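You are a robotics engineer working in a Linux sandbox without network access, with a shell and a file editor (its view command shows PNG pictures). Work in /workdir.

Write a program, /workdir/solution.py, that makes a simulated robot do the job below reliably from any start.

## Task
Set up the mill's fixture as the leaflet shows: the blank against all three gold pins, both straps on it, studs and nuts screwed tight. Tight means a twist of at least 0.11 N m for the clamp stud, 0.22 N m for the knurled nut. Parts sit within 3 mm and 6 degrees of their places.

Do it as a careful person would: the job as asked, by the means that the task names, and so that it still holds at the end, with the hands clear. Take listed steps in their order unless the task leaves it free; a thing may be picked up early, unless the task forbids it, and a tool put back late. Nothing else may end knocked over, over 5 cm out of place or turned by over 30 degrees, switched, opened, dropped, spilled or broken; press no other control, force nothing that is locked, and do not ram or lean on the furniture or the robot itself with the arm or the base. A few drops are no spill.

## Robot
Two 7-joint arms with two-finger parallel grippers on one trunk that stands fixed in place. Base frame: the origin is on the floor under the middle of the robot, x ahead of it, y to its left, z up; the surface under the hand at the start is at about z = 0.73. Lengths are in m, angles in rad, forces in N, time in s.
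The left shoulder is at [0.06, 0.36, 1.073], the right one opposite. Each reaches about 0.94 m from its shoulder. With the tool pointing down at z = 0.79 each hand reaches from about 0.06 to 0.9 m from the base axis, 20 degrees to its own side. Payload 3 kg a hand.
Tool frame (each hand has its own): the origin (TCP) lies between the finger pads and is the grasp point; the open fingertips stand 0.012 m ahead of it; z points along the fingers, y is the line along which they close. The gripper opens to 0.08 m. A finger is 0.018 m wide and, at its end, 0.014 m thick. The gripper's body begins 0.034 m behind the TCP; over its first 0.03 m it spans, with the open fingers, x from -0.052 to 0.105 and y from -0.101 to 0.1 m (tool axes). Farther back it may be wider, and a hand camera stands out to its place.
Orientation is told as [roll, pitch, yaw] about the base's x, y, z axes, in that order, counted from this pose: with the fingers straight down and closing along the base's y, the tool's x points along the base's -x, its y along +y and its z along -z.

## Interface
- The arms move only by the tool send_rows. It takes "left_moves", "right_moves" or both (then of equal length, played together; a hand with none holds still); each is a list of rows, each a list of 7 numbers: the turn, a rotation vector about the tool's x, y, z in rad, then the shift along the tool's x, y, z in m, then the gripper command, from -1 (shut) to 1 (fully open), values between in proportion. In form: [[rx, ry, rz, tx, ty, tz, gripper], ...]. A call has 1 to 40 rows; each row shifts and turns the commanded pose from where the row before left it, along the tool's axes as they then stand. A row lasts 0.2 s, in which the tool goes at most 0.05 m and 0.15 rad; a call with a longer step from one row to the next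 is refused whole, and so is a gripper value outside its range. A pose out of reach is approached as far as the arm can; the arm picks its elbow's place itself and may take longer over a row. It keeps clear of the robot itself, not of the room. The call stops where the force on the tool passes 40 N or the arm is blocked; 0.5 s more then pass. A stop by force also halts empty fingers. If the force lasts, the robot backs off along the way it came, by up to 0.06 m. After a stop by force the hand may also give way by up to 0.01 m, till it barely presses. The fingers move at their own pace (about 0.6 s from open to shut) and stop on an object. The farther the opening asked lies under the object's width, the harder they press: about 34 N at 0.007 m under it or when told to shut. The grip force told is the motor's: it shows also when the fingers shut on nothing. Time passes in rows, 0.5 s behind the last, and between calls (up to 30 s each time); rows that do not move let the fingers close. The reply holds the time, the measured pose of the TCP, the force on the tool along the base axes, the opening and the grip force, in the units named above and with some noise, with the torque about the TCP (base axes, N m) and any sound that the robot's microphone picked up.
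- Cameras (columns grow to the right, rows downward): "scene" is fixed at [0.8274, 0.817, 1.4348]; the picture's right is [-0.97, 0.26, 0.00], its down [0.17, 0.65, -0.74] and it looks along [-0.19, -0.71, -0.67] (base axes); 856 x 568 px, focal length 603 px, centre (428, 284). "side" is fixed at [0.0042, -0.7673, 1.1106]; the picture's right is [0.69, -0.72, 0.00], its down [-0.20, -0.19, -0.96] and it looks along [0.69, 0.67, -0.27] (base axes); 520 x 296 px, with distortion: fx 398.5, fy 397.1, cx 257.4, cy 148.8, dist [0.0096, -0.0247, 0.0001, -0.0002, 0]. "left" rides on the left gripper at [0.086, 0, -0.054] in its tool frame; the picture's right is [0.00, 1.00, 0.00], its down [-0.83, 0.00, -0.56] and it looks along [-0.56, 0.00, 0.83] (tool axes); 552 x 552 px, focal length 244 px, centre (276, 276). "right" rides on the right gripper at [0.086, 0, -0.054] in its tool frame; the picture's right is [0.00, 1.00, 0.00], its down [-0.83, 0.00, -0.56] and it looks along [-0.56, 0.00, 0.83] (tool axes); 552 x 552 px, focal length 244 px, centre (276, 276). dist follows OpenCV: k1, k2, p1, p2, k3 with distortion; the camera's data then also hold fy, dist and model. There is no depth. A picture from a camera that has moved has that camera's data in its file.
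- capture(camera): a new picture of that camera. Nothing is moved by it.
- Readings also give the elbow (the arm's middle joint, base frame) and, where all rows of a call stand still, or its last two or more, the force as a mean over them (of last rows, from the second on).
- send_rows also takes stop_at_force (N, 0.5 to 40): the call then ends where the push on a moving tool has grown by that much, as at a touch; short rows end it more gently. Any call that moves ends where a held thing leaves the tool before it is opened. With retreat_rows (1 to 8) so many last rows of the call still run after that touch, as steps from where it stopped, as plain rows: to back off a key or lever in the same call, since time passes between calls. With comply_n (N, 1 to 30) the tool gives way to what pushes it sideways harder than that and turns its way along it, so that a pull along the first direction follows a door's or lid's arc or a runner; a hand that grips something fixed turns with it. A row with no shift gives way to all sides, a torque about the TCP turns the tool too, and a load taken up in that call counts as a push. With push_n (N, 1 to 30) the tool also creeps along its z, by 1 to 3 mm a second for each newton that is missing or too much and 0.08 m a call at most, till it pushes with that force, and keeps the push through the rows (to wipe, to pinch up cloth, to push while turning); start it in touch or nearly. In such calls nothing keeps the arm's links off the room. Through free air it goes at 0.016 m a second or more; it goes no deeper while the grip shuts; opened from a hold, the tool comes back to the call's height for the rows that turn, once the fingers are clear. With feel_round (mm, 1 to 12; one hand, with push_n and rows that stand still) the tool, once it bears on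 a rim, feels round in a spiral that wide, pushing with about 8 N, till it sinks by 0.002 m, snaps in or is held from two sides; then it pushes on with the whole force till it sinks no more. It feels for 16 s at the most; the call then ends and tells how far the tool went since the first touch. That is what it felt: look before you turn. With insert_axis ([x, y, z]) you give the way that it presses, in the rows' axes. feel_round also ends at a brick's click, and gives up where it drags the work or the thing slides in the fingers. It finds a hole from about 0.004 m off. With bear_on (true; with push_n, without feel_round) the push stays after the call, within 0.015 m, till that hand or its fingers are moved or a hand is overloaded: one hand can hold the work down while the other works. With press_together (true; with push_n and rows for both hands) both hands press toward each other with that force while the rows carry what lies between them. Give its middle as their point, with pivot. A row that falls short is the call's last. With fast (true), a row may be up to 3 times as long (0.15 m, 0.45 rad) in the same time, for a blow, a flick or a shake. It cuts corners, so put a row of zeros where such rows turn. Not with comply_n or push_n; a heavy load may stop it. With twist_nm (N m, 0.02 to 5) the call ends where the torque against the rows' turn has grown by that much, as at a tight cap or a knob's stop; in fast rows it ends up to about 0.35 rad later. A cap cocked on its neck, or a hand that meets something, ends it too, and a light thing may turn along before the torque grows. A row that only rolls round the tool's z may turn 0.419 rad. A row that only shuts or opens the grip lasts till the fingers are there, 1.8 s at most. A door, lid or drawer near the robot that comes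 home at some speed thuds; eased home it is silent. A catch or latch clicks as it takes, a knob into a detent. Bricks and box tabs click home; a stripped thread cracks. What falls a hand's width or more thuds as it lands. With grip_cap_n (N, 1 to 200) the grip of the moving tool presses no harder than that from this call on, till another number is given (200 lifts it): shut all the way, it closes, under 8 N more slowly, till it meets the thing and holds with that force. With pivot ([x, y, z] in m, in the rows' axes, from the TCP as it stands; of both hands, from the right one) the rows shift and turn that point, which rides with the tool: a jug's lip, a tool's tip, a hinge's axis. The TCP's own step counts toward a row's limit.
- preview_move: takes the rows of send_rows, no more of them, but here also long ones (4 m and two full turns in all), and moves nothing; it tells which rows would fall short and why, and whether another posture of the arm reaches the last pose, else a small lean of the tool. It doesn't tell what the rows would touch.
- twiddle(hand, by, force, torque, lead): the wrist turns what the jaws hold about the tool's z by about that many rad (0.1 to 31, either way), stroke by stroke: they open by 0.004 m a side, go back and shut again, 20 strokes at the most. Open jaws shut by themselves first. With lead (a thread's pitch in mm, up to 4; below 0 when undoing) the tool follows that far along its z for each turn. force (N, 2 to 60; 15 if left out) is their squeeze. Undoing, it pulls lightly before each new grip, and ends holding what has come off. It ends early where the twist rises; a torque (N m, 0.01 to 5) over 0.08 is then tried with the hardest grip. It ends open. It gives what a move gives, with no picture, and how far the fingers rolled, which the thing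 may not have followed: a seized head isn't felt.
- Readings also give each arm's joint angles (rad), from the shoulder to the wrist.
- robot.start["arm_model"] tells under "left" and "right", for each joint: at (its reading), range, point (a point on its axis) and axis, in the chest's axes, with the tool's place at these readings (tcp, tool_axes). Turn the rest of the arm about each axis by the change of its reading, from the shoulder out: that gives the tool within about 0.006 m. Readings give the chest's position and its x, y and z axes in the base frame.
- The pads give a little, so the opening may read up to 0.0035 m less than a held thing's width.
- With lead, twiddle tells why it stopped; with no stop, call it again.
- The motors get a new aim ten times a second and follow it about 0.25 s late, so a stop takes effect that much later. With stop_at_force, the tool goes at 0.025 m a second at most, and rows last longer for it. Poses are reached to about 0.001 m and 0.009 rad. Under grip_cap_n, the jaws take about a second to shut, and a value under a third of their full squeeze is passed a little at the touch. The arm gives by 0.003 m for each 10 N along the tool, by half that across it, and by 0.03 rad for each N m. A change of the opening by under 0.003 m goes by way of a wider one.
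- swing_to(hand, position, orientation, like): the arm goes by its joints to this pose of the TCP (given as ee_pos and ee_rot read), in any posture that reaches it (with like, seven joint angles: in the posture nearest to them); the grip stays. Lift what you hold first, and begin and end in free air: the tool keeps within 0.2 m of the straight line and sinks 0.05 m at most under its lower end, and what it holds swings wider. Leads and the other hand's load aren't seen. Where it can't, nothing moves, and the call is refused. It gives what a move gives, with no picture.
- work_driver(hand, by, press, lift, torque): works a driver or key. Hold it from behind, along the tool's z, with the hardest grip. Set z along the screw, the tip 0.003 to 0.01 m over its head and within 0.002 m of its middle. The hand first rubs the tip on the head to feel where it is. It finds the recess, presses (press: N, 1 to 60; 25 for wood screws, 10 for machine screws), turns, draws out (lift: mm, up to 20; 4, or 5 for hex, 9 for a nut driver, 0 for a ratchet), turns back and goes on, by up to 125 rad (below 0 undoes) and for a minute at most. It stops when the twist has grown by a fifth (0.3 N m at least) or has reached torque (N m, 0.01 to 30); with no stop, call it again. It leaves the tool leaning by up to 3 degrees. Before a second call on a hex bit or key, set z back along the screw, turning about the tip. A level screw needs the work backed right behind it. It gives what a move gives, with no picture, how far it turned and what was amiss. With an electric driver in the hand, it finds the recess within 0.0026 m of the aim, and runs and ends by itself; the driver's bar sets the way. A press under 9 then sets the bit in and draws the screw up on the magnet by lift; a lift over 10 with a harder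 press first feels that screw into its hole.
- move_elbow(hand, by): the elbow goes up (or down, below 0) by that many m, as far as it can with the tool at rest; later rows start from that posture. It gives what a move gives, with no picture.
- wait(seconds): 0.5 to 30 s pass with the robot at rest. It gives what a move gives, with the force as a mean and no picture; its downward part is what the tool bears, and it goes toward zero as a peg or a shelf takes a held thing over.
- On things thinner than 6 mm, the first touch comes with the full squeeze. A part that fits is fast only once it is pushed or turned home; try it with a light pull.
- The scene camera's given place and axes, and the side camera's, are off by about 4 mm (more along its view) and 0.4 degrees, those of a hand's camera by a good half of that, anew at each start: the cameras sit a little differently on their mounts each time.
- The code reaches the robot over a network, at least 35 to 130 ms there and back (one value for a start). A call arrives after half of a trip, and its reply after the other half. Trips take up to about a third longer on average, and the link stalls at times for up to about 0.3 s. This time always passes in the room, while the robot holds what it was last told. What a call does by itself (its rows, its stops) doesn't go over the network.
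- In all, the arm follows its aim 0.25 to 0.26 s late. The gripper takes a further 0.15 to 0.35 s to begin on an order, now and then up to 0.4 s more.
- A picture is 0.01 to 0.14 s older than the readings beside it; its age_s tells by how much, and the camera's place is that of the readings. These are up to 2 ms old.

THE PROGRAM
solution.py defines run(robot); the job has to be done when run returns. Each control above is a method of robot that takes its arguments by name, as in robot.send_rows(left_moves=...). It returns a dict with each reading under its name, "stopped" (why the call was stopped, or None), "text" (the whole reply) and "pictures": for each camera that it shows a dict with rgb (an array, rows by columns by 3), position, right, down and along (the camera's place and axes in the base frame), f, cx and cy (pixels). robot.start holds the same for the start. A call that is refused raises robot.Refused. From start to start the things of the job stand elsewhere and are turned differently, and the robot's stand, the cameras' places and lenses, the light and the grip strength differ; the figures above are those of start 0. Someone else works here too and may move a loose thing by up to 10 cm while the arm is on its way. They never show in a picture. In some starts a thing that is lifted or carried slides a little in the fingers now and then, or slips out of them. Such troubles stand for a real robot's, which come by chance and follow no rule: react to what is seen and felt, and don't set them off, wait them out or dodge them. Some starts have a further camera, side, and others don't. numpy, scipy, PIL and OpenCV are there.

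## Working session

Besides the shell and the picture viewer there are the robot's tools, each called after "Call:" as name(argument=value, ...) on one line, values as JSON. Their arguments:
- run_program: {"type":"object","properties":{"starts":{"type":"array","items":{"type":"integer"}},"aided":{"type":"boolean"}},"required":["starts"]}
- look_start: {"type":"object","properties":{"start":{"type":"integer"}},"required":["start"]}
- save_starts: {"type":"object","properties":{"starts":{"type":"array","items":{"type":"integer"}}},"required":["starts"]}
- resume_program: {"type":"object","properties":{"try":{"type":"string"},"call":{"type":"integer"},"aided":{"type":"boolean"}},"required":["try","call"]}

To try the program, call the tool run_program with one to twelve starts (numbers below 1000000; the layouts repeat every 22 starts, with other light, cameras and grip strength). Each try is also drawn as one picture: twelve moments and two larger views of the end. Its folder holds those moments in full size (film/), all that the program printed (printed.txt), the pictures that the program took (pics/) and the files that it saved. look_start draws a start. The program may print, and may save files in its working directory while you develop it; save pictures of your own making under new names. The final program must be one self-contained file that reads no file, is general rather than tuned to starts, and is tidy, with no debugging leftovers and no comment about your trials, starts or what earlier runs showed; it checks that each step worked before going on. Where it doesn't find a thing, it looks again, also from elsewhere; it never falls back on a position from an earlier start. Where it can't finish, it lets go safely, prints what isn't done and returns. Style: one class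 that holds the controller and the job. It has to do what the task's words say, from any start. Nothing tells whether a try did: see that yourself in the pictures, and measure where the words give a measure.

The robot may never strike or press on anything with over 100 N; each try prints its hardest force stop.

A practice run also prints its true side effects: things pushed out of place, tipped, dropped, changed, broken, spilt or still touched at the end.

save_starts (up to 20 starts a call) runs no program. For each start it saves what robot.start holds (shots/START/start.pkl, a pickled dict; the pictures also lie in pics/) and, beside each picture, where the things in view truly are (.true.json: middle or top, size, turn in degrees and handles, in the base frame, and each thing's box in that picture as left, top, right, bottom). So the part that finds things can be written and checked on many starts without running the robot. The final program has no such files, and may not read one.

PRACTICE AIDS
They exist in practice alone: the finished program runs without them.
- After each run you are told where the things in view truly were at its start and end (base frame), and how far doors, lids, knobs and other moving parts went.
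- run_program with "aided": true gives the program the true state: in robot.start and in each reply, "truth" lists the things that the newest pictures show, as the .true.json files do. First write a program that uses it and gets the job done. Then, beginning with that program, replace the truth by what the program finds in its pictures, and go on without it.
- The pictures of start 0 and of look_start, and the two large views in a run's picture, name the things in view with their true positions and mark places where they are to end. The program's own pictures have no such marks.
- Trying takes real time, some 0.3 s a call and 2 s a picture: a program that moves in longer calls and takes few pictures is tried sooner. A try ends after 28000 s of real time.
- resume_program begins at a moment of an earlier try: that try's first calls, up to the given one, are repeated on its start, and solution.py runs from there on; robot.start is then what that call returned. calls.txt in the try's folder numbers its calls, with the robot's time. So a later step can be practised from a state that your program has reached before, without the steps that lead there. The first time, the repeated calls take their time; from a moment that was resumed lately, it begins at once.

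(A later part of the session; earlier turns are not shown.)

```bash
cd /workdir; cat src/a_head.py src/a2_kinds.py src/b_hand.py src/b2_grasp.py
```

```text
"""Sets up the milling fixture as its leaflet shows.

The hand cameras are calibrated on the fixture's holes, and the parts are found by fitting their
outlines to several pictures. Each part is then carried to its place, by way of a free spot on the
table where one grip cannot do it, and every step is checked by touch and by sight.
Lengths are in metres; the tables of shapes are in millimetres.
"""
import functools
import itertools
from types import SimpleNamespace as Record

import cv2
import numpy as np
from scipy.spatial.transform import Rotation
import sys; sys.path.insert(0, "/workdir/dev"); from dbg import *  #D

MM = 0.001
QUARTER = np.pi / 2
UP = np.array([0.0, 0.0, 1.0])
DOWN_POSE = np.diag([-1.0, 1.0, -1.0])
HANDS = ("left", "right")
SIDE = {"left": 1, "right": -1}
WOOD, GREY, BLACK, GOLD, BLUE, RED = 1, 2, 4, 8, 16, 32


def turn(x=0.0, y=0.0, z=0.0):
    """The matrix of a rotation vector."""
    return cv2.Rodrigues(np.array([x, y, z], float))[0]


def rotvec(matrix):
    return Rotation.from_matrix(matrix).as_rotvec()


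def frame(place=(0.0, 0.0, 0.0), axes=np.eye(3)):
    pose = np.eye(4)
    pose[:3, :3], pose[:3, 3] = axes, place
    return pose


def carry(pose, points):
    """Points of a frame, told in its parent's axes."""
    return points @ pose[:3, :3].T + pose[:3, 3]


def shifted(pose, shift):
    return frame(pose[:3, 3] + shift, pose[:3, :3])


def swung(pose, point, rotation):
    """A pose turned by a rotation vector about a point."""
    return frame(point, turn(*rotation)) @ shifted(pose, -point)


def unit(vectors):
    return vectors / (np.linalg.norm(vectors, axis=-1, keepdims=True) + 1e-12)


def circle(radius, z, x=0.0, y=0.0, corners=24):
    angle = np.linspace(0, 2 * np.pi, corners, endpoint=False)
    return np.c_[x + radius * np.cos(angle), y + radius * np.sin(angle), np.full(corners, z)] * MM


def oblong(x0, x1, y0, y1, z):
    return np.array([[x0, y0, z], [x1, y0, z], [x1, y1, z], [x0, y1, z]]) * MM


def piece(colour, *layers):
    """A convex body through level outlines, from the lowest to the highest."""
    return Record(colour=colour, points=np.vstack(layers), foot=layers[0], top=layers[-1])


def rod(colour, radius, z0, z1, x=0.0, y=0.0):
    return piece(colour, circle(radius, z0, x, y), circle(radius, z1, x, y))


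def bevelled(colour, radius, z0, z1, bevel=0.7):
    return piece(colour, circle(radius - bevel, z0), circle(radius, z0 + bevel),
                 circle(radius, z1 - bevel), circle(radius - bevel, z1))


def spigot(colour, radius, length, x=0.0):
    return piece(colour, circle(0.62 * radius, 0, x), circle(radius, 2.7, x), circle(radius, length, x))


def box(colour, x0, x1, y0, y1, z0, z1):
    return piece(colour, oblong(x0, x1, y0, y1, z0), oblong(x0, x1, y0, y1, z1))


def globe(colour, radius, z):
    return piece(colour, *(circle(radius * np.cos(a), z + radius * np.sin(a))
                           for a in np.linspace(-1.5, 1.5, 11)))


# The fixture's frame: x ahead, y to the left, the origin on the plate under the blank's middle.
PINS = [(33.6, 30), (33.6, -30), (16.3, 68.5)]
BUTTONS = [(0, -47.8), (14, 47.8), (-14, 47.8)]
STUDS = [(0, 93), (0, -93)]
POSTS = [(0, 127), (0, -127)]
BALL = (-52, 75)
BLOCK = (-52, -72)
PLATE_MARKS = ([(*p, 9.5) for p in PINS] + [(*p, 6.4) for p in BUTTONS + POSTS + [BALL]]
               + [(*p, 5.3) for p in STUDS] + [(-52, -60, 4.4), (-52, -84, 4.4)]
               + [(x, y, 5.0) for x in (60, -58) for y in (18, -18)])
PLATE_HEIGHT, TABLE_GUESS = 0.060, 0.73
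CAMERA_MOUNT = frame((0.086, 0, -0.0545), np.array([[0, -0.826, -0.563], [1, 0, 0], [0, -0.563, 0.826]]))
FIXTURE = [box(GREY, -96, 96, -96, 96, -60, -39), box(GREY, -108, -96, -26, -10, -60, -42),
           box(GREY, -75, 75, -150, 150, -24, 0)]
PLATE = Record(pieces=[], holes=[circle(r, 0, x, y) for x, y, r in PLATE_MARKS], middle=np.zeros(3))

UPRIGHT, INVERTED, LYING = turn(), turn(x=np.pi), turn(y=np.pi / 2)
SIDEWAYS = [turn(x=np.pi / 2), turn(x=-np.pi / 2)]
PEG_RESTS = [UPRIGHT, LYING, INVERTED]
SLOT = np.vstack([circle(6, 14, 7)[np.r_[18:24, 0:7]], circle(6, 14, -7)[6:19]])


def face(width, z0, z1, half=0, stations=(0, -5, 5), pose=np.eye(4), least=6, risk=0.0):
    """Where the fingers can close along y on a part: the patch they meet, and the least of it that holds."""
    return Record(width=width, z0=z0, z1=z1, half=half, stations=stations, pose=pose, least=least, risk=risk)


def kind(colour, pieces, rests, count, faces=(), folds=0, holes=()):
    """A sort of part, with its origin under its middle.

    rests: the ways it can lie; folds: its symmetry about z (0 for a round part).
    """
    points = np.vstack([body.points for body in pieces])
    return Record(colour=colour, pieces=pieces, rests=rests, count=count, faces=faces, folds=folds,
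                  holes=holes, points=points, middle=(points.max(0) + points.min(0)) / 2)


KINDS = {
    "wide tray": kind(GREY, [box(GREY, -82, 82, -102, 102, 0, 20)], [UPRIGHT], 1, folds=2),
    "narrow tray": kind(GREY, [box(GREY, -34.5, 34.5, -122.5, 122.5, 0, 12),
                               *(rod(0, radius, z, z + 7, 1.5, y) for y in (93.5, 47.5)
                                 for radius, z in ((8, 12), (4, 19)))], [UPRIGHT], 1, folds=2),
    "blank": kind(GREY, [box(GREY, -60, 60, -25, 25, 0, 28)], [UPRIGHT, SIDEWAYS[0]], 1,
                  [face(50, 0, 28, 60, (0, -9, 9, -22, 22, -38, 38), least=8)], folds=2),
    "strap": kind(BLACK, [piece(BLACK, oblong(-50, 50, -15, 15, 0), oblong(-50, 50, -15, 15, 6.5),
                                oblong(-28, 50, -15, 15, 14))], [UPRIGHT, INVERTED, *SIDEWAYS], 2,
                  [face(30, 0, 14, 48, (0, -16, 16, -32, 32))], folds=1, holes=[SLOT]),
    "block": kind(RED, [spigot(0, 4, 10, -12), spigot(0, 4, 10, 12), box(RED, -21, 21, -11, 11, 10, 28),
                        box(GREY, -9, 9, -9, 9, 28, 32)], [UPRIGHT, SIDEWAYS[0], LYING, INVERTED], 1,
                  [face(22, 10, 28, 21, (0, -12, 12)), face(42, 10, 28, 11, pose=frame(axes=turn(z=QUARTER)))],
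                  folds=2),
    "nut": kind(GOLD, [bevelled(GOLD, 11, 0, 7), bevelled(GOLD, 17.1, 7, 21)],
                [*PEG_RESTS, turn(y=0.6), turn(y=1.15)], 2, [face(34, 7, 21, stations=[0])], holes=[circle(5.8, 21)]),
    "post": kind(BLUE, [spigot(BLUE, 5.5, 12), bevelled(BLUE, 9.8, 12, 54)], PEG_RESTS, 2, [face(20, 12, 54)]),
    "pin": kind(GOLD, [spigot(GOLD, 5.5, 12), bevelled(GOLD, 7.8, 12, 44, 1)], PEG_RESTS, 3, [face(16, 12, 43)]),
    "button": kind(BLACK, [spigot(BLACK, 5.5, 12), bevelled(BLACK, 8.8, 12, 26)], PEG_RESTS, 3, [face(18, 12, 26)]),
    "stud": kind(GREY, [spigot(0, 5, 10), rod(GREY, 10, 10, 45),
                        piece(GREY, circle(5, 45), circle(5, 82.5), circle(3.5, 84))], [UPRIGHT, LYING], 2,
                 [face(10, 55, 82, stations=[0]), face(20, 10, 45, stations=[0], risk=0.3)]),
    "ball": kind(GREY, [spigot(0, 5.5, 12), bevelled(GREY, 9, 12, 24.6), rod(0, 3.2, 24.6, 35), globe(GREY, 7.9, 42)],
                 [UPRIGHT, LYING], 1, [face(18, 12, 24), face(16, 38, 46, stations=[0], least=8, risk=1.0)]),
    "washer": kind(GREY, [bevelled(GREY, 13, 0, 5, 0.5)], [UPRIGHT], 2, [face(26, 0, 5, stations=[0], least=3)],
                   holes=[circle(6, 5)]),
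}
PEGS = ("button", "pin", "post", "ball", "block")
SHIFTABLE = ("blank", "strap")
SPIGOTS = {"stud": 10, "button": 12, "pin": 12, "post": 12, "ball": 12}

# The grip that slips at the seat, the knurl's width and the height to grip it at, and the torques to try.
SCREWS = {"stud": Record(clutch=16, width=20, knurl=50.5 * MM, torques=(0.2, 0.2, 0.17, 0.15)),
          "nut": Record(clutch=10, width=34, knurl=18 * MM, torques=(0.34, 0.34, 0.3, 0.27))}
LEAD, STROKE = 1.5 * MM, 5.7
PIN_PLAY = 0.9 * MM

# The leaflet's steps: the part, its place on the fixture, its yaw, and how deep it goes in or on.
STEPS = ([("stud", (*p, -10), 0, 10) for p in STUDS] + [("button", (*p, -12), 0, 12) for p in BUTTONS]
         + [("pin", (*p, -12), 0, 12) for p in PINS] + [("post", (*p, -12), 0, 12) for p in POSTS]
         + [("block", (*BLOCK, -10), QUARTER, 10), ("ball", (*BALL, -12), 0, 12),
            ("blank", (1.2, 1.1, 14), QUARTER, 18)]
         + [("strap", (*p, 42), QUARTER * np.sign(p[1]), 32) for p in STUDS]
         + [("washer", (*p, 56), 0, 18) for p in STUDS] + [("nut", (*p, 61), 0, 13) for p in STUDS])

CELL = 2.5 * MM
AREA = (0.32, 1.04, -0.70, 0.74)
GRID, BORDER = (288, 576), 40
LIKELY, CLEAR, SURE = 0.28, 0.45, 0.55

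# Clearances round the hand, as (beside, above, the cost of falling short of them).
MARGINS = [(1.25 * MM, 0.2 * MM, np.inf), (2.5 * MM, 1.5 * MM, 1.0), (5 * MM, 3 * MM, 0.3), (10 * MM, 5 * MM, 0.1)]
TILTS = np.radians([side * angle for angle in (0, 10, 20, 30, 38, 45, 52, 60, 75, 90, 105, 117, 128, 142, 180)
                    for side in (1, -1)])
SPINS = 36
MID_ROLL, ROLL_SPAN = -0.785, 2.6
TAKING_GAP, LEAVING_GAP, TIGHT_GAP = 4, 2.5, 2
LIMITS = {"stud": dict(tilt=0), "nut": dict(tilt=0), "washer": dict(drop=7 * MM, push=8),
          "blank": dict(offset=0, shift=np.array([-3.5, -3.5, 0]) * MM), **{name: dict(push=14) for name in PEGS}}
DETOUR = 1.2
HOVER = 0.055
PARKED = [-0.4, -0.55, 0, 2.65, 0, 1.0, -0.4]

# The underside of the wrist and the forearm: bowls, each so far back from the wrist and so far to its left.
BOWL = np.vstack([circle(65 * np.sin(a), -65 * np.cos(a), corners=12) for a in (0.3, 0.7, 1.1, 1.5)])
BOWLS = [(0, 0), (0, 0.085), (0.09, 0), (0.09, 0.07), (0.18, 0.02)]


def hand_boxes(width):
    """The gripper as boxes (x0, x1, y0, y1, z0, z1 in the tool's frame) at an opening in mm."""
    finger = [(-9, 9, 0, 14, -9, 12), (-10, 10, 7, 20, -18, -9), (-11, 11, 10, 26, -34, -18)]
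    boxes = [(x0, x1, *sorted((side * (width / 2 + y0), side * (width / 2 + y1))), z0, z1)
             for x0, x1, y0, y1, z0, z1 in finger for side in (1, -1)]
    return boxes + [(-19, 19, -102, 102, -48, -34), (-25, 25, -104, 104, -66, -48),
                    (-32, 32, -104, 104, -100, -66), (-53, -30, -17, 17, -89, -46),
                    (72, 95, -16, 16, -88, -48), (95, 109, -16, 16, -88, -56), (30, 75, -6, 6, -92, -68),
                    (-60, 60, -60, 60, -150, -108), (-48, 48, -48, 48, -215, -150)]


def project(view, points):
    """Pixel positions (column, row) of points, and their depths."""
    local = (points - view.place) @ view.axes
    depth = np.maximum(local[..., 2], 0.01)
    return local[..., :2] * (view.f / depth)[..., None] + view.centre, depth


def on_level(view, pixels, z):
    """Where the rays through pixels meet the level z."""
    rays = np.c_[(pixels - view.centre) / view.f, np.ones(len(pixels))] @ view.axes.T
    return view.place + rays * ((z - view.place[2]) / np.minimum(rays[:, 2], -0.05))[:, None]


def sample(image, pixels, smooth=False, outside=0):
    """An image's values at pixel positions, given as rows x columns x 2."""
    return cv2.remap(image, pixels.astype(np.float32), None,
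                     cv2.INTER_LINEAR if smooth else cv2.INTER_NEAREST,
                     borderMode=cv2.BORDER_CONSTANT, borderValue=outside)


def paint(image, pixels, value):
    """Fills the convex hull of pixel positions."""
    hull = cv2.convexHull(np.round(np.clip(pixels, -4000, 4000) * 8).astype(np.int32))
    cv2.fillConvexPoly(image, hull, value, shift=3)


def disc(radius):
    return cv2.getStructuringElement(cv2.MORPH_ELLIPSE, (2 * round(radius) + 1,) * 2)


def slopes(view, points, normals):
    """How many pixels each point moves along its normal in the picture for a metre in the room."""
    pixels, depth = project(view, points)
    along = ((pixels - view.centre) * normals).sum(1) / view.f
    return (np.c_[normals, -along] * (view.f / depth)[:, None]) @ view.axes.T


def robust_step(jacobian, gaps, weights, stiffness, pull, scale):
    """A Gauss-Newton step that discounts outliers; stiffness and pull tell what is known before."""
    step = np.zeros(jacobian.shape[1])
    for width in (4 * scale, 2 * scale, scale, scale):
        w = weights / (1 + ((gaps - jacobian @ step) / width) ** 2)
        step = np.linalg.solve(jacobian.T @ (jacobian * w[:, None]) + stiffness,
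                               jacobian.T @ (w * gaps) + stiffness @ pull)
    return step


def find_edges(view, points, normals, reach, colours=None):
    """How far along its normal each outline point's edge lies in the picture, and how sure that is."""
    steps = np.arange(-reach - 2, reach + 2.01, 0.5)
    lines = project(view, points)[0][:, None] + normals[:, None] * steps[:, None]
    values = sample(view.rgb, lines, True).astype(np.float32)
    change = np.linalg.norm(values[:, 2:] - values[:, :-2], axis=2)
    change /= np.sqrt(values[:, 1:-1].mean(2) + 10)
    middle = change[:, 3:-3]
    merit = np.sqrt(middle) * (middle >= change[:, 2:-4]) * (middle >= change[:, 4:-2])
    merit *= np.exp(-0.5 * (steps[4:-4] / reach) ** 2)
    if colours is not None:
        own = ((sample(view.labels, lines) & colours[:, None]) > 0).astype(np.float32)
        merit *= 1 + (own[:, :-8] + own[:, 1:-7] - own[:, 7:-1] - own[:, 8:]).clip(-0.5, 2)
    rows, best = np.arange(len(points)), merit.argmax(1)
    before, peak, after = (change[rows, best + k] for k in (2, 3, 4))
    offset = 0.25 * (after - before) / np.maximum(2 * peak - before - after, 1e-3)
    return steps[best + 4] + offset.clip(-0.5, 0.5), (merit[rows, best] > 0) * peak ** 2 / (peak ** 2 + 1)


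def edge_field(rgb):
    """At each pixel the direction of the edge, as a doubled angle, weighted by how clear it is."""
    image = np.sqrt(cv2.GaussianBlur(rgb.astype(np.float32), (0, 0), 0.7) + 10)
    dx, dy = cv2.Sobel(image, -1, 1, 0), cv2.Sobel(image, -1, 0, 1)
    xx, yy, xy = (np.einsum("ijk,ijk->ij", a, b) for a, b in ((dx, dx), (dy, dy), (dx, dy)))
    field = np.dstack([xx - yy, 2 * xy]) / (xx + yy + 5)[..., None]
    return np.round(cv2.GaussianBlur(field, (0, 0), 0.7) * 127).astype(np.int8)


def trace(view, loop, spacing):
    """Evenly spaced points on a convex loop, their pixels, and their outward normals in the picture."""
    loop = np.vstack([loop, loop[:1]])
    pixels = project(view, loop)[0]
    sides = pixels[1:] - pixels[:-1]
    lengths = np.hypot(*sides.T) + 1e-6
    ends = np.cumsum(lengths)
    count = int(min(max(ends[-1] / spacing, 8), 90))
    at = (np.arange(count) + 0.5) * (ends[-1] / count)
    side = np.searchsorted(ends, at)
    back = ((ends[side] - at) / lengths[side])[:, None]
    normals = sides[:, ::-1] / lengths[:, None] * [1, -1]
    normals *= np.sign((normals * pixels[1:] * lengths[:, None]).sum())
    return Record(points=loop[side + 1] + (loop[side] - loop[side + 1]) * back,
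                  pixels=pixels[side + 1] - sides[side] * back, normals=normals[side],
                  fence=normals, limits=(normals * pixels[1:]).sum(1))


def outline(view, shape, pose, spacing=3):
    """The edges that a part shows to a camera: points, normals, colours within and weights."""
    eye = (view.place - pose[:3, 3]) @ pose[:3, :3]
    hulls = []
    for body in shape.pieces:
        points = carry(pose, body.points)
        order = cv2.convexHull(project(view, points)[0].astype(np.float32), returnPoints=False)
        hulls.append(trace(view, points[order[:, 0]], spacing))
    loops = [(trace(view, carry(pose, hole), spacing), None, 0, 0.8) for hole in shape.holes
             if eye[2] > hole[0, 2]]
    for body, hull in zip(shape.pieces, hulls):
        loops.append((hull, body, body.colour, 1.0 if body.colour else 0.5))
        above = eye[2] > body.top[0, 2]
        if len(body.points) < 100 and (above or eye[2] < body.foot[0, 2]):
            loops.append((trace(view, carry(pose, body.top if above else body.foot), spacing), body, 0, 0.4))
    rows = []
    for loop, body, colour, weight in loops:
        row = np.empty((len(loop.points), 7))
        row[:, :3], row[:, 3:5], row[:, 5], row[:, 6] = loop.points, loop.normals, colour, weight
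        for other, around in zip(shape.pieces, hulls):
            if body is not None and other is not body:
                within = (loop.pixels @ around.fence.T - around.limits).max(1) < 0.7
                in_front = (eye[2] > other.foot[0, 2] if other.foot[0, 2] > body.foot[0, 2]
                            else eye[2] < other.top[0, 2])
                row[within, 6] *= 0 if in_front else 0.5
        rows.append(row[row[:, 6] > 0])
    rows = np.vstack(rows)
    return rows[:, :3], rows[:, 3:5], rows[:, 5].astype(np.uint8), rows[:, 6]


def colour_spots(shape, axes):
    """Points on the upper side of a part turned by axes, which show its colour from all around."""
    spots = []
    for body in shape.pieces:
        if body.colour == shape.colour:
            points = body.points @ axes.T
            middle = (points.max(0) + points.min(0)) / 2
            upper = points[points[:, 2] > middle[2] + 0.4 * (points[:, 2].max() - middle[2])]
            upper = middle + (upper[::-(-len(upper) // 7)] - middle) * [0.7, 0.7, 0.9]
            spots += [upper, middle + (upper - middle) * [0.75, 0.75, 1]]
    return np.vstack(spots)


def settled(shape, pose):
    """The pose with a small lean taken out, or None if the part leans clearly."""
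    axes = pose[:3, :3]
    if shape.folds:
        nearest = axes[:, np.abs(axes[2]).argmax()]
        lean, limit = np.cross(nearest * np.sign(nearest[2]), UP), 0.055
    elif abs(axes[2, 2]) > 0.7:
        lean, limit = np.cross(axes[:, 2] * np.sign(axes[2, 2]), UP), 0.13
    else:
        lean, limit = np.cross(axes[:, 2], unit(axes[:, 2] * [1, 1, 0])), 0.13
    if np.linalg.norm(lean) > limit:
        return None
    axes = turn(*lean) @ axes
    return frame(carry(pose, shape.middle) - axes @ shape.middle, axes)


@functools.cache
def hand_points(width):
    """Points on the gripper's skin at an opening in mm; all but the fingers are taken a little larger."""
    boxes = np.array(hand_boxes(width), float).reshape(-1, 3, 2)
    boxes[6:] += [-2, 2]
    points = []
    for index, bounds in enumerate(boxes):
        spacing = 7 if index < 6 else 11 if bounds[2, 1] > -60 else 20
        ticks = [np.linspace(low, high, int(np.ceil((high - low) / spacing)) + 1) for low, high in bounds]
        grid = np.stack(np.meshgrid(*ticks), -1).reshape(-1, 1, 3)
        buried = ((grid > boxes[..., 0]) & (grid < boxes[..., 1])).all(2).any(1)
        points.append(grid[~buried & (grid[:, 0, 2] > bounds[2, 0] - (index < 6)), 0])
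    return np.vstack(points) * MM


@functools.cache
def grasps_of(name):
    """The ways to hold a sort of part: tool poses in its frame, each with its width and its risk."""
    shape, grasps = KINDS[name], {}
    low, high = shape.points.min(0) - MM, shape.points.max(0) + MM
    for face in shape.faces:
        span = face.z1 - face.z0
        patch = np.mgrid[-face.half:face.half + 0.1, 0:1, face.z0 + 0.5:face.z1].reshape(3, -1).T * MM
        body = hand_points(face.width)[hand_points(face.width)[:, 2] < -31 * MM]
        heights = np.linspace(face.z0 + min(7, span / 2), face.z1 - min(4, span / 2), 2 + span // 14)
        for tilt, x, z, depth, flip in itertools.product(TILTS, face.stations, heights, (0, 4, 7, 10.5),
                                                         (0, np.pi) if shape.folds == 1 else (0,)):
            axes = turn(y=tilt) @ DOWN_POSE @ turn(z=flip)
            tcp = np.array([x, 0, z]) * MM - axes[:, 2] * depth * MM
            on_pad = (patch - tcp) @ axes / MM
            contact = ((np.abs(on_pad[:, 0]) < 8.5) & (np.abs(on_pad[:, 2] - 1.5) < 9.7)).sum()
            contact /= 17 if face.half else 1
            pose = face.pose @ frame(tcp, axes)
            points = carry(pose, body)
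            if contact >= face.least and not ((points > low) & (points < high)).all(1).any():
                risk = (face.risk + 1.2 * min(abs(tilt), 1) + 1.5 * max(1 - contact / min(14, span), 0) ** 2
                        + abs(x) / (face.half or 15) + 0.01 * abs(on_pad[:, 2].mean()))
                grasps[face.width, tilt, flip, *np.round(tcp / (2 * MM))] = Record(
                    pose=pose, width=face.width, risk=risk, tilt=abs(tilt), offset=abs(x), rough=False)
    return list(grasps.values())


def pinches_of(part):
    """Rough grips across a part as it lies, from all sides, good enough to drag it."""
    points, pinches = carry(part.pose, part.shape.points), []
    for yaw, tilt in itertools.product(np.arange(0, 2 * np.pi, np.pi / 12), (0, 0.5, -0.5, 0.9, -0.9)):
        level = turn(z=yaw)
        low, high = (points @ level).min(0), (points @ level).max(0)
        width = 2 * round((high[1] - low[1]) / (2 * MM))
        lowest = max(low[2] + (2.5 + 12.6 * np.cos(tilt) + 9 * abs(np.sin(tilt))) * MM, high[2] - 0.028)
        heights = {lowest, max(lowest, high[2])} if width <= 80 - 2 * TAKING_GAP else ()
        for offset, z in itertools.product((0, 0.2, -0.2, 0.4, -0.4), heights):
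            tcp = np.r_[(low + high)[:2] / 2 + [offset * (high - low)[0] + 7 * MM * np.sin(tilt), 0], z]
            pose = np.linalg.solve(part.pose, frame(level @ tcp, level @ turn(y=tilt) @ DOWN_POSE))
            pinches.append(Record(pose=pose, width=width, tilt=0, offset=0, rough=True,
                                  risk=abs(tilt) + 3 * abs(offset) + width / 10 + (z > lowest)))
    return pinches


def middle_of(part):
    return carry(part.pose, part.shape.middle)


def apart(shape, pose, other):
    """How far any point of a part moves from one pose to another."""
    return np.linalg.norm(carry(pose, shape.points) - carry(other, shape.points), axis=1).max()


def spun(pose, count):
    """A pose turned about its own z in so many equal steps."""
    return np.array([pose @ frame(axes=turn(z=2 * np.pi * step / count)) for step in range(count)])


def station(poses, **traits):
    """A place where a hand takes or leaves a part, with all the poses that are alike there."""
    usual = dict(final=False, tilt=np.inf, offset=np.inf, risk=0, depth=0, push=4, drop=0, gap=TAKING_GAP,
                 shift=np.zeros(3), misses=())
    return Record(poses=poses, **usual | traits)


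def half_way(hole):
    """A hole as a station at which a peg is let go half way in, which leaves room for a slanting hand."""
    return Record(**vars(hole) | dict(drop=5 * MM, risk=hole.risk + 0.8))
```

```bash
cd /workdir; cat src/c_cal.py src/d_see.py
```

```text
class FixtureJob:
    def __init__(self, robot):
        self.robot, self.state = robot, robot.start
        self.shoulder = {hand: np.add(robot.start["arm_model"][hand]["point"][0], robot.start["chest position"])
                         for hand in HANDS}
        self.aim = {hand: self.tool(hand) for hand in HANDS}
        self.doubt = {hand: np.ones(2) for hand in HANDS}
        self.opening = dict.fromkeys(HANDS, 80)
        self.mount = {hand: np.eye(4) for hand in HANDS}
        self.plate, self.gains = {}, {}
        self.table, self.fixture, self.active, self.carrying = TABLE_GUESS, None, None, None
        self.bench, self.covered, self.clutter = None, None, np.zeros(GRID, np.float32)
        self.parts = [Record(name=name, shape=shape, pose=None, score=0, goal=None, inspected=False, misses=[])
                      for name, shape in KINDS.items() for _ in range(shape.count)]

    # Cameras

    def make_view(self, hand, picture, width):
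        view = Record(hand=hand, rgb=np.ascontiguousarray(picture["rgb"]), f=picture["f"], width=width,
                      centre=np.array([picture["cx"], picture["cy"]]) - 0.5,
                      told=frame(picture["position"],
                                 np.c_[picture["right"], picture["down"], picture["along"]]))
        self.aim_view(view)
        self.mask_hand(view)
        return view

    def aim_view(self, view):
        pose = view.told @ self.mount[view.hand]
        view.place, view.axes = pose[:3, 3], pose[:3, :3]

    def mask_hand(self, view):
        """Marks the pixels that show the gripper itself."""
        tool = view.told @ np.linalg.inv(CAMERA_MOUNT)
        view.cover = np.zeros(view.rgb.shape[:2], np.uint8)
        for bounds in hand_boxes(view.width / MM)[:8]:
            paint(view.cover, project(view, carry(tool, box(0, *bounds).points))[0], 255)
        view.cover = cv2.dilate(view.cover, np.ones((7, 7), np.uint8))

    @staticmethod
    def gold_rings(view, level):
        """The pixels of the three gold rings, in the order of PINS, or None."""
        rgb = cv2.GaussianBlur(view.rgb, (0, 0), 0.6).astype(np.float32) + 10
        yellow = np.clip(128 + 100 * np.log(rgb[..., 1] / rgb[..., 2]), 0, 255).astype(np.uint8)
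        stands_out = (yellow.astype(int) - cv2.medianBlur(yellow, 41) > 18) & (view.cover == 0)
        rings = []
        for contour in cv2.findContours(stands_out.astype(np.uint8), cv2.RETR_EXTERNAL,
                                        cv2.CHAIN_APPROX_NONE)[0]:
            if 20 < len(contour) < 200:
                rim = on_level(view, contour[:, 0].astype(float), level)
                middle = (rim.max(0) + rim.min(0)) / 2
                radii = np.linalg.norm(rim - middle, axis=1)
                if 7.5 * MM < radii.mean() < 11.5 * MM and radii.std() < 1.2 * MM:
                    rings.append(middle)
        model = np.array(PINS) @ [MM, MM * 1j]
        model -= model.mean()
        for trio in itertools.permutations(rings[:12], 3):
            seen = np.array(trio) @ [1, 1j, 0]
            seen -= seen.mean()
            likeness = np.vdot(model, seen) / np.vdot(model, model)
            if abs(abs(likeness) - 1) < 0.12 and np.abs(model * likeness - seen).max() < 2.5 * MM:
                return np.array(trio), np.angle(likeness)
        return None

    def calibrate(self, hand, views):
        """Fits the camera's mount and the plate's pose to the plate's marks; tells the misfit."""
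        found = [(view, rings) for view in views if (rings := self.gold_rings(view, self.table + PLATE_HEIGHT))]
        if len(found) < 3:
            return np.inf
        pins = np.c_[PINS, np.zeros(3)] * MM
        axes = turn(z=found[-1][1][1])
        plate = frame(found[-1][1][0].mean(0) - axes @ pins.mean(0), axes)
        seen_rings = [(view, project(view, rings[0])[0]) for view, rings in found]
        stiffness = np.diag(np.repeat([0.1, 0.1, 0.005, 0.008], 3) ** -2.0)
        for reach in (0, 0, 0, 2.5, 2, 1.5, 1.5):
            rows = []
            for view, pixels in seen_rings if reach == 0 else [(view, None) for view in views]:
                if reach == 0:
                    points, normals = carry(plate, pins).repeat(2, 0), np.tile(np.eye(2), (3, 1))
                    gaps, weights = (pixels - project(view, points[::2])[0]).ravel(), np.full(6, 4.0)
                else:
                    points, normals, _, _ = outline(view, PLATE, plate, 2)
                    at, depth = project(view, points)
                    gaps, weights = find_edges(view, points, normals, reach)
                    weights *= (sample(view.cover, at[None], outside=255)[0] == 0) * (depth < 0.3)
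                slope = slopes(view, points, normals)
                rows.append(np.c_[slope, np.cross(points - plate[:3, 3], slope), -slope @ view.axes,
                                  -np.cross(points - view.place, slope) @ view.axes, gaps, weights])
            rows, mount = np.vstack(rows), self.mount[hand]
            pull = np.r_[np.zeros(6), -mount[:3, 3], -rotvec(mount[:3, :3])]
            step = robust_step(rows[:, :12], rows[:, 12], rows[:, 13], stiffness, pull, 0.5 if reach else 3)
            plate = frame(plate[:3, 3] + step[:3], turn(*step[3:6]) @ plate[:3, :3])
            self.mount[hand] = mount @ frame(step[6:9], turn(*step[9:]))
            for view in views:
                self.aim_view(view)
        self.plate[hand] = frame(plate[:3, 3], turn(z=rotvec(plate[:3, :3])[2]))
        return np.median(np.abs(rows[rows[:, 13] > 0.5, 12]))

    def balance(self, hand, views):
        """Learns the camera's colour cast from the plate and its exposure from the wood."""
        spots = carry(self.plate[hand], np.mgrid[-65:66:10, -140:141:10, 0:1].reshape(3, -1).T * MM)
        greys = []
        for view in views:
            pixels = project(view, spots)[0][None]
            greys.append(sample(view.rgb, pixels)[sample(view.cover, pixels, outside=255) == 0])
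        greys = np.vstack(greys) + 1.0
        greys = greys[greys.max(1) < 245]
        cast = np.median(greys / greys[:, 1:2], axis=0)
        rgb = np.vstack([view.rgb[::6, ::6][view.cover[::6, ::6] == 0] for view in views]) / cast + 3
        yellow = np.log(rgb[:, 1] / rgb[:, 2])
        self.gains[hand] = 140 / np.median(rgb[(yellow > 0.3) & (yellow < 0.42), 1]) / cast

    def label(self, view):
        """Sorts the pixels by colour, and notes the height of what is known to hide the table."""
        rgb = cv2.GaussianBlur(view.rgb.astype(np.float32), (0, 0), 0.7)
        r, g, b = cv2.split(rgb * self.gains[view.hand].astype(np.float32) + 3)
        red, yellow = np.log(r / g), np.log(g / b)
        plain = (np.abs(red) < 0.14) & (yellow > -0.12) & (yellow < 0.22)
        glare = view.rgb[..., 1] > 235
        tests = {WOOD: (yellow > 0.27) & (yellow < 0.5) & (red < 0.32) & (g > 40),
                 GREY: (plain & (g > 58)) | glare,
                 BLACK: (plain & (g < 115)) | ((g < 50) & (red < 0.45) & (red > -0.1)),
                 GOLD: ((yellow > 0.52) & (red < 0.55) & (g > 48)) | (glare & (yellow > 0.03)),
                 BLUE: red + yellow < -0.2,
                 RED: red - 0.3 * yellow > 0.45}
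        view.labels = sum(test * np.uint8(colour) for colour, test in tests.items())
        view.field = edge_field(view.rgb)
        for body in FIXTURE:
            self.hide(view, self.plate[view.hand], body)

    def hide(self, view, pose, body):
        for face in (carry(pose, body.foot), carry(pose, body.top)):
            pixels, depth = project(view, face)
            if depth.min() > 0.02:
                layer = np.zeros_like(view.cover)
                paint(layer, pixels, int(max(face[:, 2].min() - self.table, 0) / MM))
                np.maximum(view.cover, layer, out=view.cover)

    def in_sight(self, view, points, pixels):
        return sample(view.cover, pixels, outside=255) <= np.clip((points[..., 2] - self.table) / MM + 3, 3, 250)

    def best_views(self, views, pose, shape, count):
        """The nearest views that show the part."""
        spots = pose[:3, 3] + colour_spots(shape, pose[:3, :3])
        ranked = []
        for view in views:
            pixels, depth = project(view, spots[None])
            share = self.in_sight(view, spots[None], pixels).mean()
            if share > 0.4 and depth.min() > 0.04:
                ranked.append((np.linalg.norm(spots[0] - view.place) / share, len(ranked), view))
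        return [view for _, _, view in sorted(ranked)[:count]]

    def edge_match(self, views, shape, pose, shifts=np.zeros((1, 3))):
        """How well the part's outline lies on edges in the pictures, for each shift of its pose."""
        total = seen = 0
        for view in views:
            points, normals, _, weights = outline(view, shape, pose, 3 if len(shifts) == 1 else 5)
            points = points + shifts[:, None]
            pixels = project(view, points)[0]
            weights = weights * self.in_sight(view, points, pixels) / weights.sum()
            doubled = np.c_[normals[:, 0] ** 2 - normals[:, 1] ** 2, 2 * normals.prod(1)] / 127
            total = total + (np.einsum("ijk,jk->ij", sample(view.field, pixels), doubled) * weights).sum(1)
            seen = seen + weights.sum(1)
        return total / np.maximum(seen, 0.3)

    def match(self, views, shape, pose):
        """How well a part in this pose explains the pictures, from 0 to about 0.8."""
        spots = (pose[:3, 3] + colour_spots(shape, pose[:3, :3]))[None]
        hits = seen = 0
        for view in views:
            pixels = project(view, spots)[0]
            shown = self.in_sight(view, spots, pixels)
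            hits += (shown & (sample(view.labels, pixels) & shape.colour > 0)).sum()
            seen += shown.sum()
        return self.edge_match(views, shape, pose)[0] * min(1.25 * hits / seen, 1) if seen else 0.0

    def fit(self, views, shape, pose, spread, reaches=(5, 3, 2, 1.5), axes=UPRIGHT):
        """Moves a pose onto the edges; spread tells how far it may be off, along and about the axes."""
        basis = np.kron(np.eye(2), axes)
        stiffness, pull = basis @ np.diag(np.asarray(spread, float) ** -2) @ basis.T, np.zeros(6)
        for reach in reaches:
            middle, rows = carry(pose, shape.middle), []
            for view in views:
                points, normals, colours, weights = outline(view, shape, pose)
                gaps, sure = find_edges(view, points, normals, reach, colours)
                weights = weights * sure * self.in_sight(view, points[None], project(view, points[None])[0])[0]
                slope = slopes(view, points, normals)
                rows.append(np.c_[slope, np.cross(points - middle, slope), gaps, weights * 8 / len(points)])
            rows = np.vstack(rows)
            step = robust_step(rows[:, :6], rows[:, 6], rows[:, 7], stiffness, pull, max(0.8, reach / 4))
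            turned = turn(*step[3:]) @ pose[:3, :3]
            pose, pull = frame(middle + step[:3] - turned @ shape.middle, turned), pull - step
        return pose

    def track(self, views, shape, pose, axes=UPRIGHT, sink=1e-5):
        """Fits a part that may have slid along two of the axes and turned about the third."""
        turns = shape.folds or abs(pose[:3, 2] @ axes[:, 2]) < 0.9
        steps = int(np.ptp(shape.points, axis=0).max() / (8 * MM)) + 2
        shifts, starts = np.mgrid[-13:14, -13:14, 0:1].reshape(3, -1).T * MM @ axes.T, []
        for angle in np.linspace(-0.3, 0.3, 2 * steps + 1) if turns else [0]:
            turned = swung(pose, carry(pose, shape.middle), angle * axes[:, 2])
            scores = self.edge_match(views, shape, turned, shifts)
            starts.append((scores.max(), shifted(turned, shifts[scores.argmax()])))
        spread = (0.002, 0.002, sink, 1e-4, 1e-4, 0.05 if turns else 1e-4)
        near = self.fit(views, shape, pose, spread, (7, 4, 2, 1.5), axes)
        far = self.fit(views, shape, max(starts, key=lambda start: start[0])[1], spread, (3, 2, 1.5), axes)
        return far if self.edge_match(views, shape, far) > self.edge_match(views, shape, near) + 0.2 else near

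    def fit_resting(self, views, shape, pose, levels):
        """Fits a part that lies level or leans on something; tells the match and the pose."""
        free = self.fit(views, shape, pose, (0.01, 0.01, 0.006, 0.4, 0.4, 0.4), (5, 3, 2))
        free = self.fit(views, shape, free, (0.01, 0.01, 0.006, 0.4, 0.4, 0.4), (2, 1.5))
        level = settled(shape, free)
        clear_lean = level is None
        level = self.fit(views, shape, pose if clear_lean else level, (0.01, 0.01, 0.003, 1e-4, 1e-4, 0.4),
                         (5, 3, 2) if clear_lean else (1.5,))
        fits = [(self.match(views, shape, level), level)]
        if clear_lean:
            fits.append((self.match(views, shape, free) - 0.02, free))
        score, pose = max(fits, key=lambda fit: fit[0])
        points = carry(pose, shape.points)
        foot = points[points[:, 2] < points[:, 2].min() + MM].mean(0)
        gaps = [z - points[:, 2].min() for z, cells in levels if sample(cells, self.cells(foot, AREA)[None, None])[0, 0]]
        gap = min(gaps, key=abs, default=np.inf)
        if abs(gap) < 4 * MM:
            pose = self.fit(views, shape, shifted(pose, gap * UP), (0.003, 0.003, 1e-5, 1e-4, 1e-4, 0.1), (2,))
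        return score, pose

    def level_image(self, view, image, z, area, outside=0):
        """A picture as it falls on the level z, over an area's cells (rows along x)."""
        corner = np.array([area[0], area[2], z]) - view.place
        lens = np.array([[view.f, 0, view.centre[0]], [0, view.f, view.centre[1]], [0, 0, 1]])
        warp = lens @ view.axes.T @ np.c_[[0, CELL, 0], [CELL, 0, 0], corner]
        size = (round((area[3] - area[2]) / CELL), round((area[1] - area[0]) / CELL))
        return cv2.warpPerspective(image, warp, size, flags=cv2.INTER_NEAREST | cv2.WARP_INVERSE_MAP,
                                   borderValue=outside)

    def colour_shares(self, views, z, area):
        """For each colour and cell, the percentage of near views that see the colour at height z."""
        x, y = np.arange(area[0], area[1] - CELL / 2, CELL), np.arange(area[2], area[3] - CELL / 2, CELL)
        seen = np.zeros((len(x), len(y)), np.uint8)
        hits = {colour: seen.copy() for colour in (WOOD, GREY, BLACK, GOLD, BLUE, RED)}
        for view in views:
            dx, dy = (x - view.place[0]).astype(np.float32)[:, None], (y - view.place[1]).astype(np.float32)
            shown = self.level_image(view, view.cover, z, area, 255) <= min((z - self.table) / MM + 3, 250)
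            shown &= dx ** 2 + dy ** 2 < (1.45 * (view.place[2] - z)) ** 2
            shown &= (dx * np.float32(view.axes[0, 2]) + dy * np.float32(view.axes[1, 2])
                      > (view.place[2] - z) * view.axes[2, 2])
            labels = self.level_image(view, view.labels, z, area) * shown
            seen += shown
            for colour, count in hits.items():
                count += (labels & colour) > 0
        return {colour: cv2.divide(count, seen, scale=100) for colour, count in hits.items()}, seen

    def cells(self, points, area):
        """The (column, row) of points in an area's grid."""
        return (points[..., 1::-1] - [area[2], area[0]]) / CELL

    def footprints(self, margin):
        """The cells under the fixture and the known parts, widened by a margin."""
        cells = np.zeros(GRID, np.uint8)
        for pose, body in self.bodies():
            paint(cells, self.cells(carry(pose, body.points), AREA), 1)
        return cv2.dilate(cells, disc(margin / CELL))

    def bodies(self, without=None):
        return [(self.fixture, body) for body in FIXTURE if self.fixture is not None] + [
            (part.pose, body) for part in self.parts if part.pose is not None and part is not without
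            for body in part.shape.pieces]

    def map_table(self, views):
        """Notes the table's extent, and the cells on it that no picture shows as bare wood."""
        shares, seen = self.colour_shares(views, self.table, AREA)
        wood = cv2.morphologyEx((shares[WOOD] > 40).astype(np.uint8), cv2.MORPH_OPEN, disc(3))
        _, patches, sizes, _ = cv2.connectedComponentsWithStats(wood)
        self.bench = np.zeros(GRID, np.uint8)
        paint(self.bench, np.argwhere(patches == 1 + sizes[1:, 4].argmax())[:, ::-1], 1)
        self.covered = (shares[WOOD] < 15).astype(np.uint8)

    def map_clutter(self, views):
        """Bounds the height of each large unknown thing by where wood can be seen behind it."""
        unknown = cv2.morphologyEx(self.covered & self.bench, cv2.MORPH_CLOSE, disc(2))
        unknown = cv2.morphologyEx(unknown & (1 - self.footprints(0.012)), cv2.MORPH_OPEN, disc(2))
        _, things, sizes, _ = cv2.connectedComponentsWithStats(unknown)
        unknown &= sizes[things, 4] * CELL ** 2 > 0.0012
        self.clutter = np.zeros(GRID, np.float32)
        for z in self.table + np.arange(0.02, 0.27, 0.02):
            self.clutter[unknown > 0] = z
            unknown &= cv2.morphologyEx((self.colour_shares(views, z, AREA)[0][WOOD] == 0).astype(np.uint8),
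                                        cv2.MORPH_CLOSE, disc(3))
        grey = self.colour_shares(views, self.table, AREA)[0][GREY]
        for thing in np.flatnonzero(sizes[1:, 4] * CELL ** 2 > 0.01) + 1:
            if grey[things == thing].mean() > 60:
                self.map_leaflet(things == thing)

    def map_leaflet(self, cells):
        """The leaflet is a card that leans back by 30 degrees from its lower edge."""
        columns = np.flatnonzero(cells.any(0))
        edge = np.c_[cells.argmax(0)[columns], columns].astype(np.float32)
        inner = edge[len(edge) // 4:-len(edge) // 4]
        along, start = cv2.fitLine(inner, cv2.DIST_L1, 0, 0.01, 0.01).reshape(2, 2)
        back = along[::-1] * [1, -1] * np.sign(along[1])
        ends = (edge[np.abs((edge - start) @ back) < 4] - start) @ along
        if len(ends) > len(edge) / 2:
            grid = np.indices(GRID).transpose(1, 2, 0) - start
            card = (grid @ back > -1) & (grid @ along > ends.min() - 3) & (grid @ along < ends.max() + 3)
            self.clutter[cells] = 0
            self.clutter[card] = self.table + np.minimum(0.02 + 1.8 * CELL * (grid @ back)[card], 0.28)

    def supports(self, name, rest, thorough):
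        """The heights at which a part may rest, each with the cells where that holds."""
        table = self.bench.copy()
        if "tray" in name:
            return [(self.table, table)]
        bulky = cv2.morphologyEx((self.covered | 1 - self.bench) & (1 - self.footprints(0.01)),
                                 cv2.MORPH_OPEN, disc(0.05 / CELL))
        table &= 1 - bulky
        levels = [(self.table, table)]
        tops = [("base", self.fixture, FIXTURE[0]), ("plate", self.fixture, FIXTURE[2])]
        tops += [(part.name, part.pose, part.shape.pieces[0]) for part in self.parts
                 if part.name in ("wide tray", "narrow tray", "blank", "strap") and part.pose is not None]
        for what, pose, body in tops:
            face, cells = carry(pose, body.top), np.zeros(GRID, np.uint8)
            paint(cells, self.cells(face, AREA), 1)
            if what != "plate":
                table &= 1 - cv2.erode(cells, disc(1))
            usual = "tray" in what and name not in ("blank", "strap") and (
                rest is UPRIGHT or KINDS[name].colour != GREY)
            steps = [0] if thorough or usual else []
            holed = what == "wide tray" or what == "plate" and thorough
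            if holed and rest is UPRIGHT and name in SPIGOTS:
                steps.append(-SPIGOTS[name])
            if what == "narrow tray" and name == "washer":
                steps.append(8)
            levels += [(face[0, 2] + step * MM, cells) for step in steps]
        return levels

    def candidates(self, name, views, area, rest, shares, levels):
        """Rough poses of a part that lies in the given way, as (edge match, pose), best first."""
        shape, found, near = KINDS[name], [], {}
        (j0, i0), (j1, i1) = np.round(self.cells(np.reshape(area, (2, 2)).T, AREA)).astype(int)
        turned = shape.points @ rest.T
        if "tray" in name:
            yaws = [rotvec(self.fixture[:3, :3])[2]]
        elif not shape.folds and abs(rest[2, 2]) > 0.99:
            yaws = [0.0]
        else:
            span = np.pi if shape.folds == 2 and (abs(rest[2, 2]) > 0.5 or name == "blank") else 2 * np.pi
            yaws = np.arange(0, span, min(0.35, 0.011 / np.ptp(turned, axis=0)[:2].max()))
        for z, cells in levels:
            offset = -(rest @ shape.middle) * [1, 1, 0] + UP * (z - turned[:, 2].min())
            spots = offset + colour_spots(shape, rest)
            maps = [shares(round(spot[2] / 0.004))[shape.colour] for spot in spots]
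            nearby = cv2.dilate(maps[0], np.ones((2 * int(np.hypot(*spots[0, :2]) / CELL) + 3,) * 2, np.uint8))
            rows, columns = np.nonzero(cells[i0:i1, j0:j1] & (nearby[BORDER:-BORDER, BORDER:-BORDER] > 30))
            starts = (rows + BORDER) * nearby.shape[1] + columns + BORDER
            for yaw in yaws:
                axes = turn(z=yaw)
                steps = np.round(spots @ axes.T / CELL).astype(int) @ [nearby.shape[1], 1, 0]
                share = np.mean([image.take(starts + step) for image, step in zip(maps, steps)], axis=0)
                i, j, share = rows[share > 60], columns[share > 60], share[share > 60]
                places = axes @ offset + np.c_[area[0] + i * CELL, area[2] + j * CELL, 0 * i]
                tiles = i // 24 * 1000 + j // 24
                for tile in np.unique(tiles):
                    group = np.flatnonzero(tiles == tile)
                    pose = frame(places[group].mean(0), axes @ rest)
                    if not near.get(tile):
                        near[tile] = self.best_views(views, pose, shape, 3)
                    if near[tile]:
                        scores = self.edge_match(near[tile], shape, pose, places[group] - pose[:3, 3])
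                        scores *= np.minimum(share[group] / 80, 1)
                        for _ in range(2):
                            best = places[group[scores.argmax()]]
                            found.append((scores.max(), frame(best, axes @ rest)))
                            scores[np.linalg.norm(places[group] - best, axis=1) < 0.012] = 0
        return sorted((hit for hit in found if hit[0] > 0.15), key=lambda hit: -hit[0])

    @staticmethod
    def overlap(shape, pose, other_shape, other_pose):
        """Whether either part's middle lies inside the other."""
        def inside(point, shape, pose):
            local = (point - pose[:3, 3]) @ pose[:3, :3]
            return (np.abs(local - shape.middle) < np.maximum(np.ptp(shape.points, axis=0) / 2, 0.01)).all()
        return (inside(carry(pose, shape.middle), other_shape, other_pose)
                or inside(carry(other_pose, other_shape.middle), shape, pose))

    def search(self, missing, views, area=AREA, thorough=False):
        """Looks for the missing parts in the pictures and notes the pose of each one found."""
        @functools.cache
        def shares(step):
            return self.colour_shares(views, step * 0.004, area + BORDER * CELL * np.array([-1, 1, -1, 1]))[0]

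        def taken(shape, pose):
            return any(part.pose is not None and "tray" not in part.name
                       and self.overlap(shape, pose, part.shape, part.pose) for part in self.parts)

        for name, shape in KINDS.items():
            wanted, hits = [part for part in missing if part.name == name], []
            if not wanted:
                continue
            for rest in shape.rests:
                tried, levels = [], self.supports(name, rest, thorough)
                for _, pose in self.candidates(name, views, area, rest, shares, levels):
                    again = [other for other in tried if self.overlap(shape, pose, shape, other)]
                    if len(again) >= 3 or taken(shape, pose):
                        continue
                    tried.append(pose)
                    near = self.best_views(views, pose, shape, 4)
                    if near:
                        hits.append(self.fit_resting(near, shape, pose, levels))
                    if len(tried) >= 3 * len(wanted) + 3:
                        break
                hits.sort(key=lambda hit: -hit[0])
                chosen = []
                for score, pose in hits:
                    if score > LIKELY and not taken(shape, pose) and not any(
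                            self.overlap(shape, pose, shape, other) for _, other in chosen):
                        chosen.append((score, pose))
                if len(chosen) >= len(wanted) and chosen[len(wanted) - 1][0] > SURE:
                    break
            log("search", name, [round(float(s), 2) for s, _ in chosen])  #D
            for part, (score, pose) in zip(wanted, chosen):
                part.pose, part.score = pose, score
                if "tray" in name:
                    for view in views:
                        self.hide(view, pose, shape.pieces[0])
```

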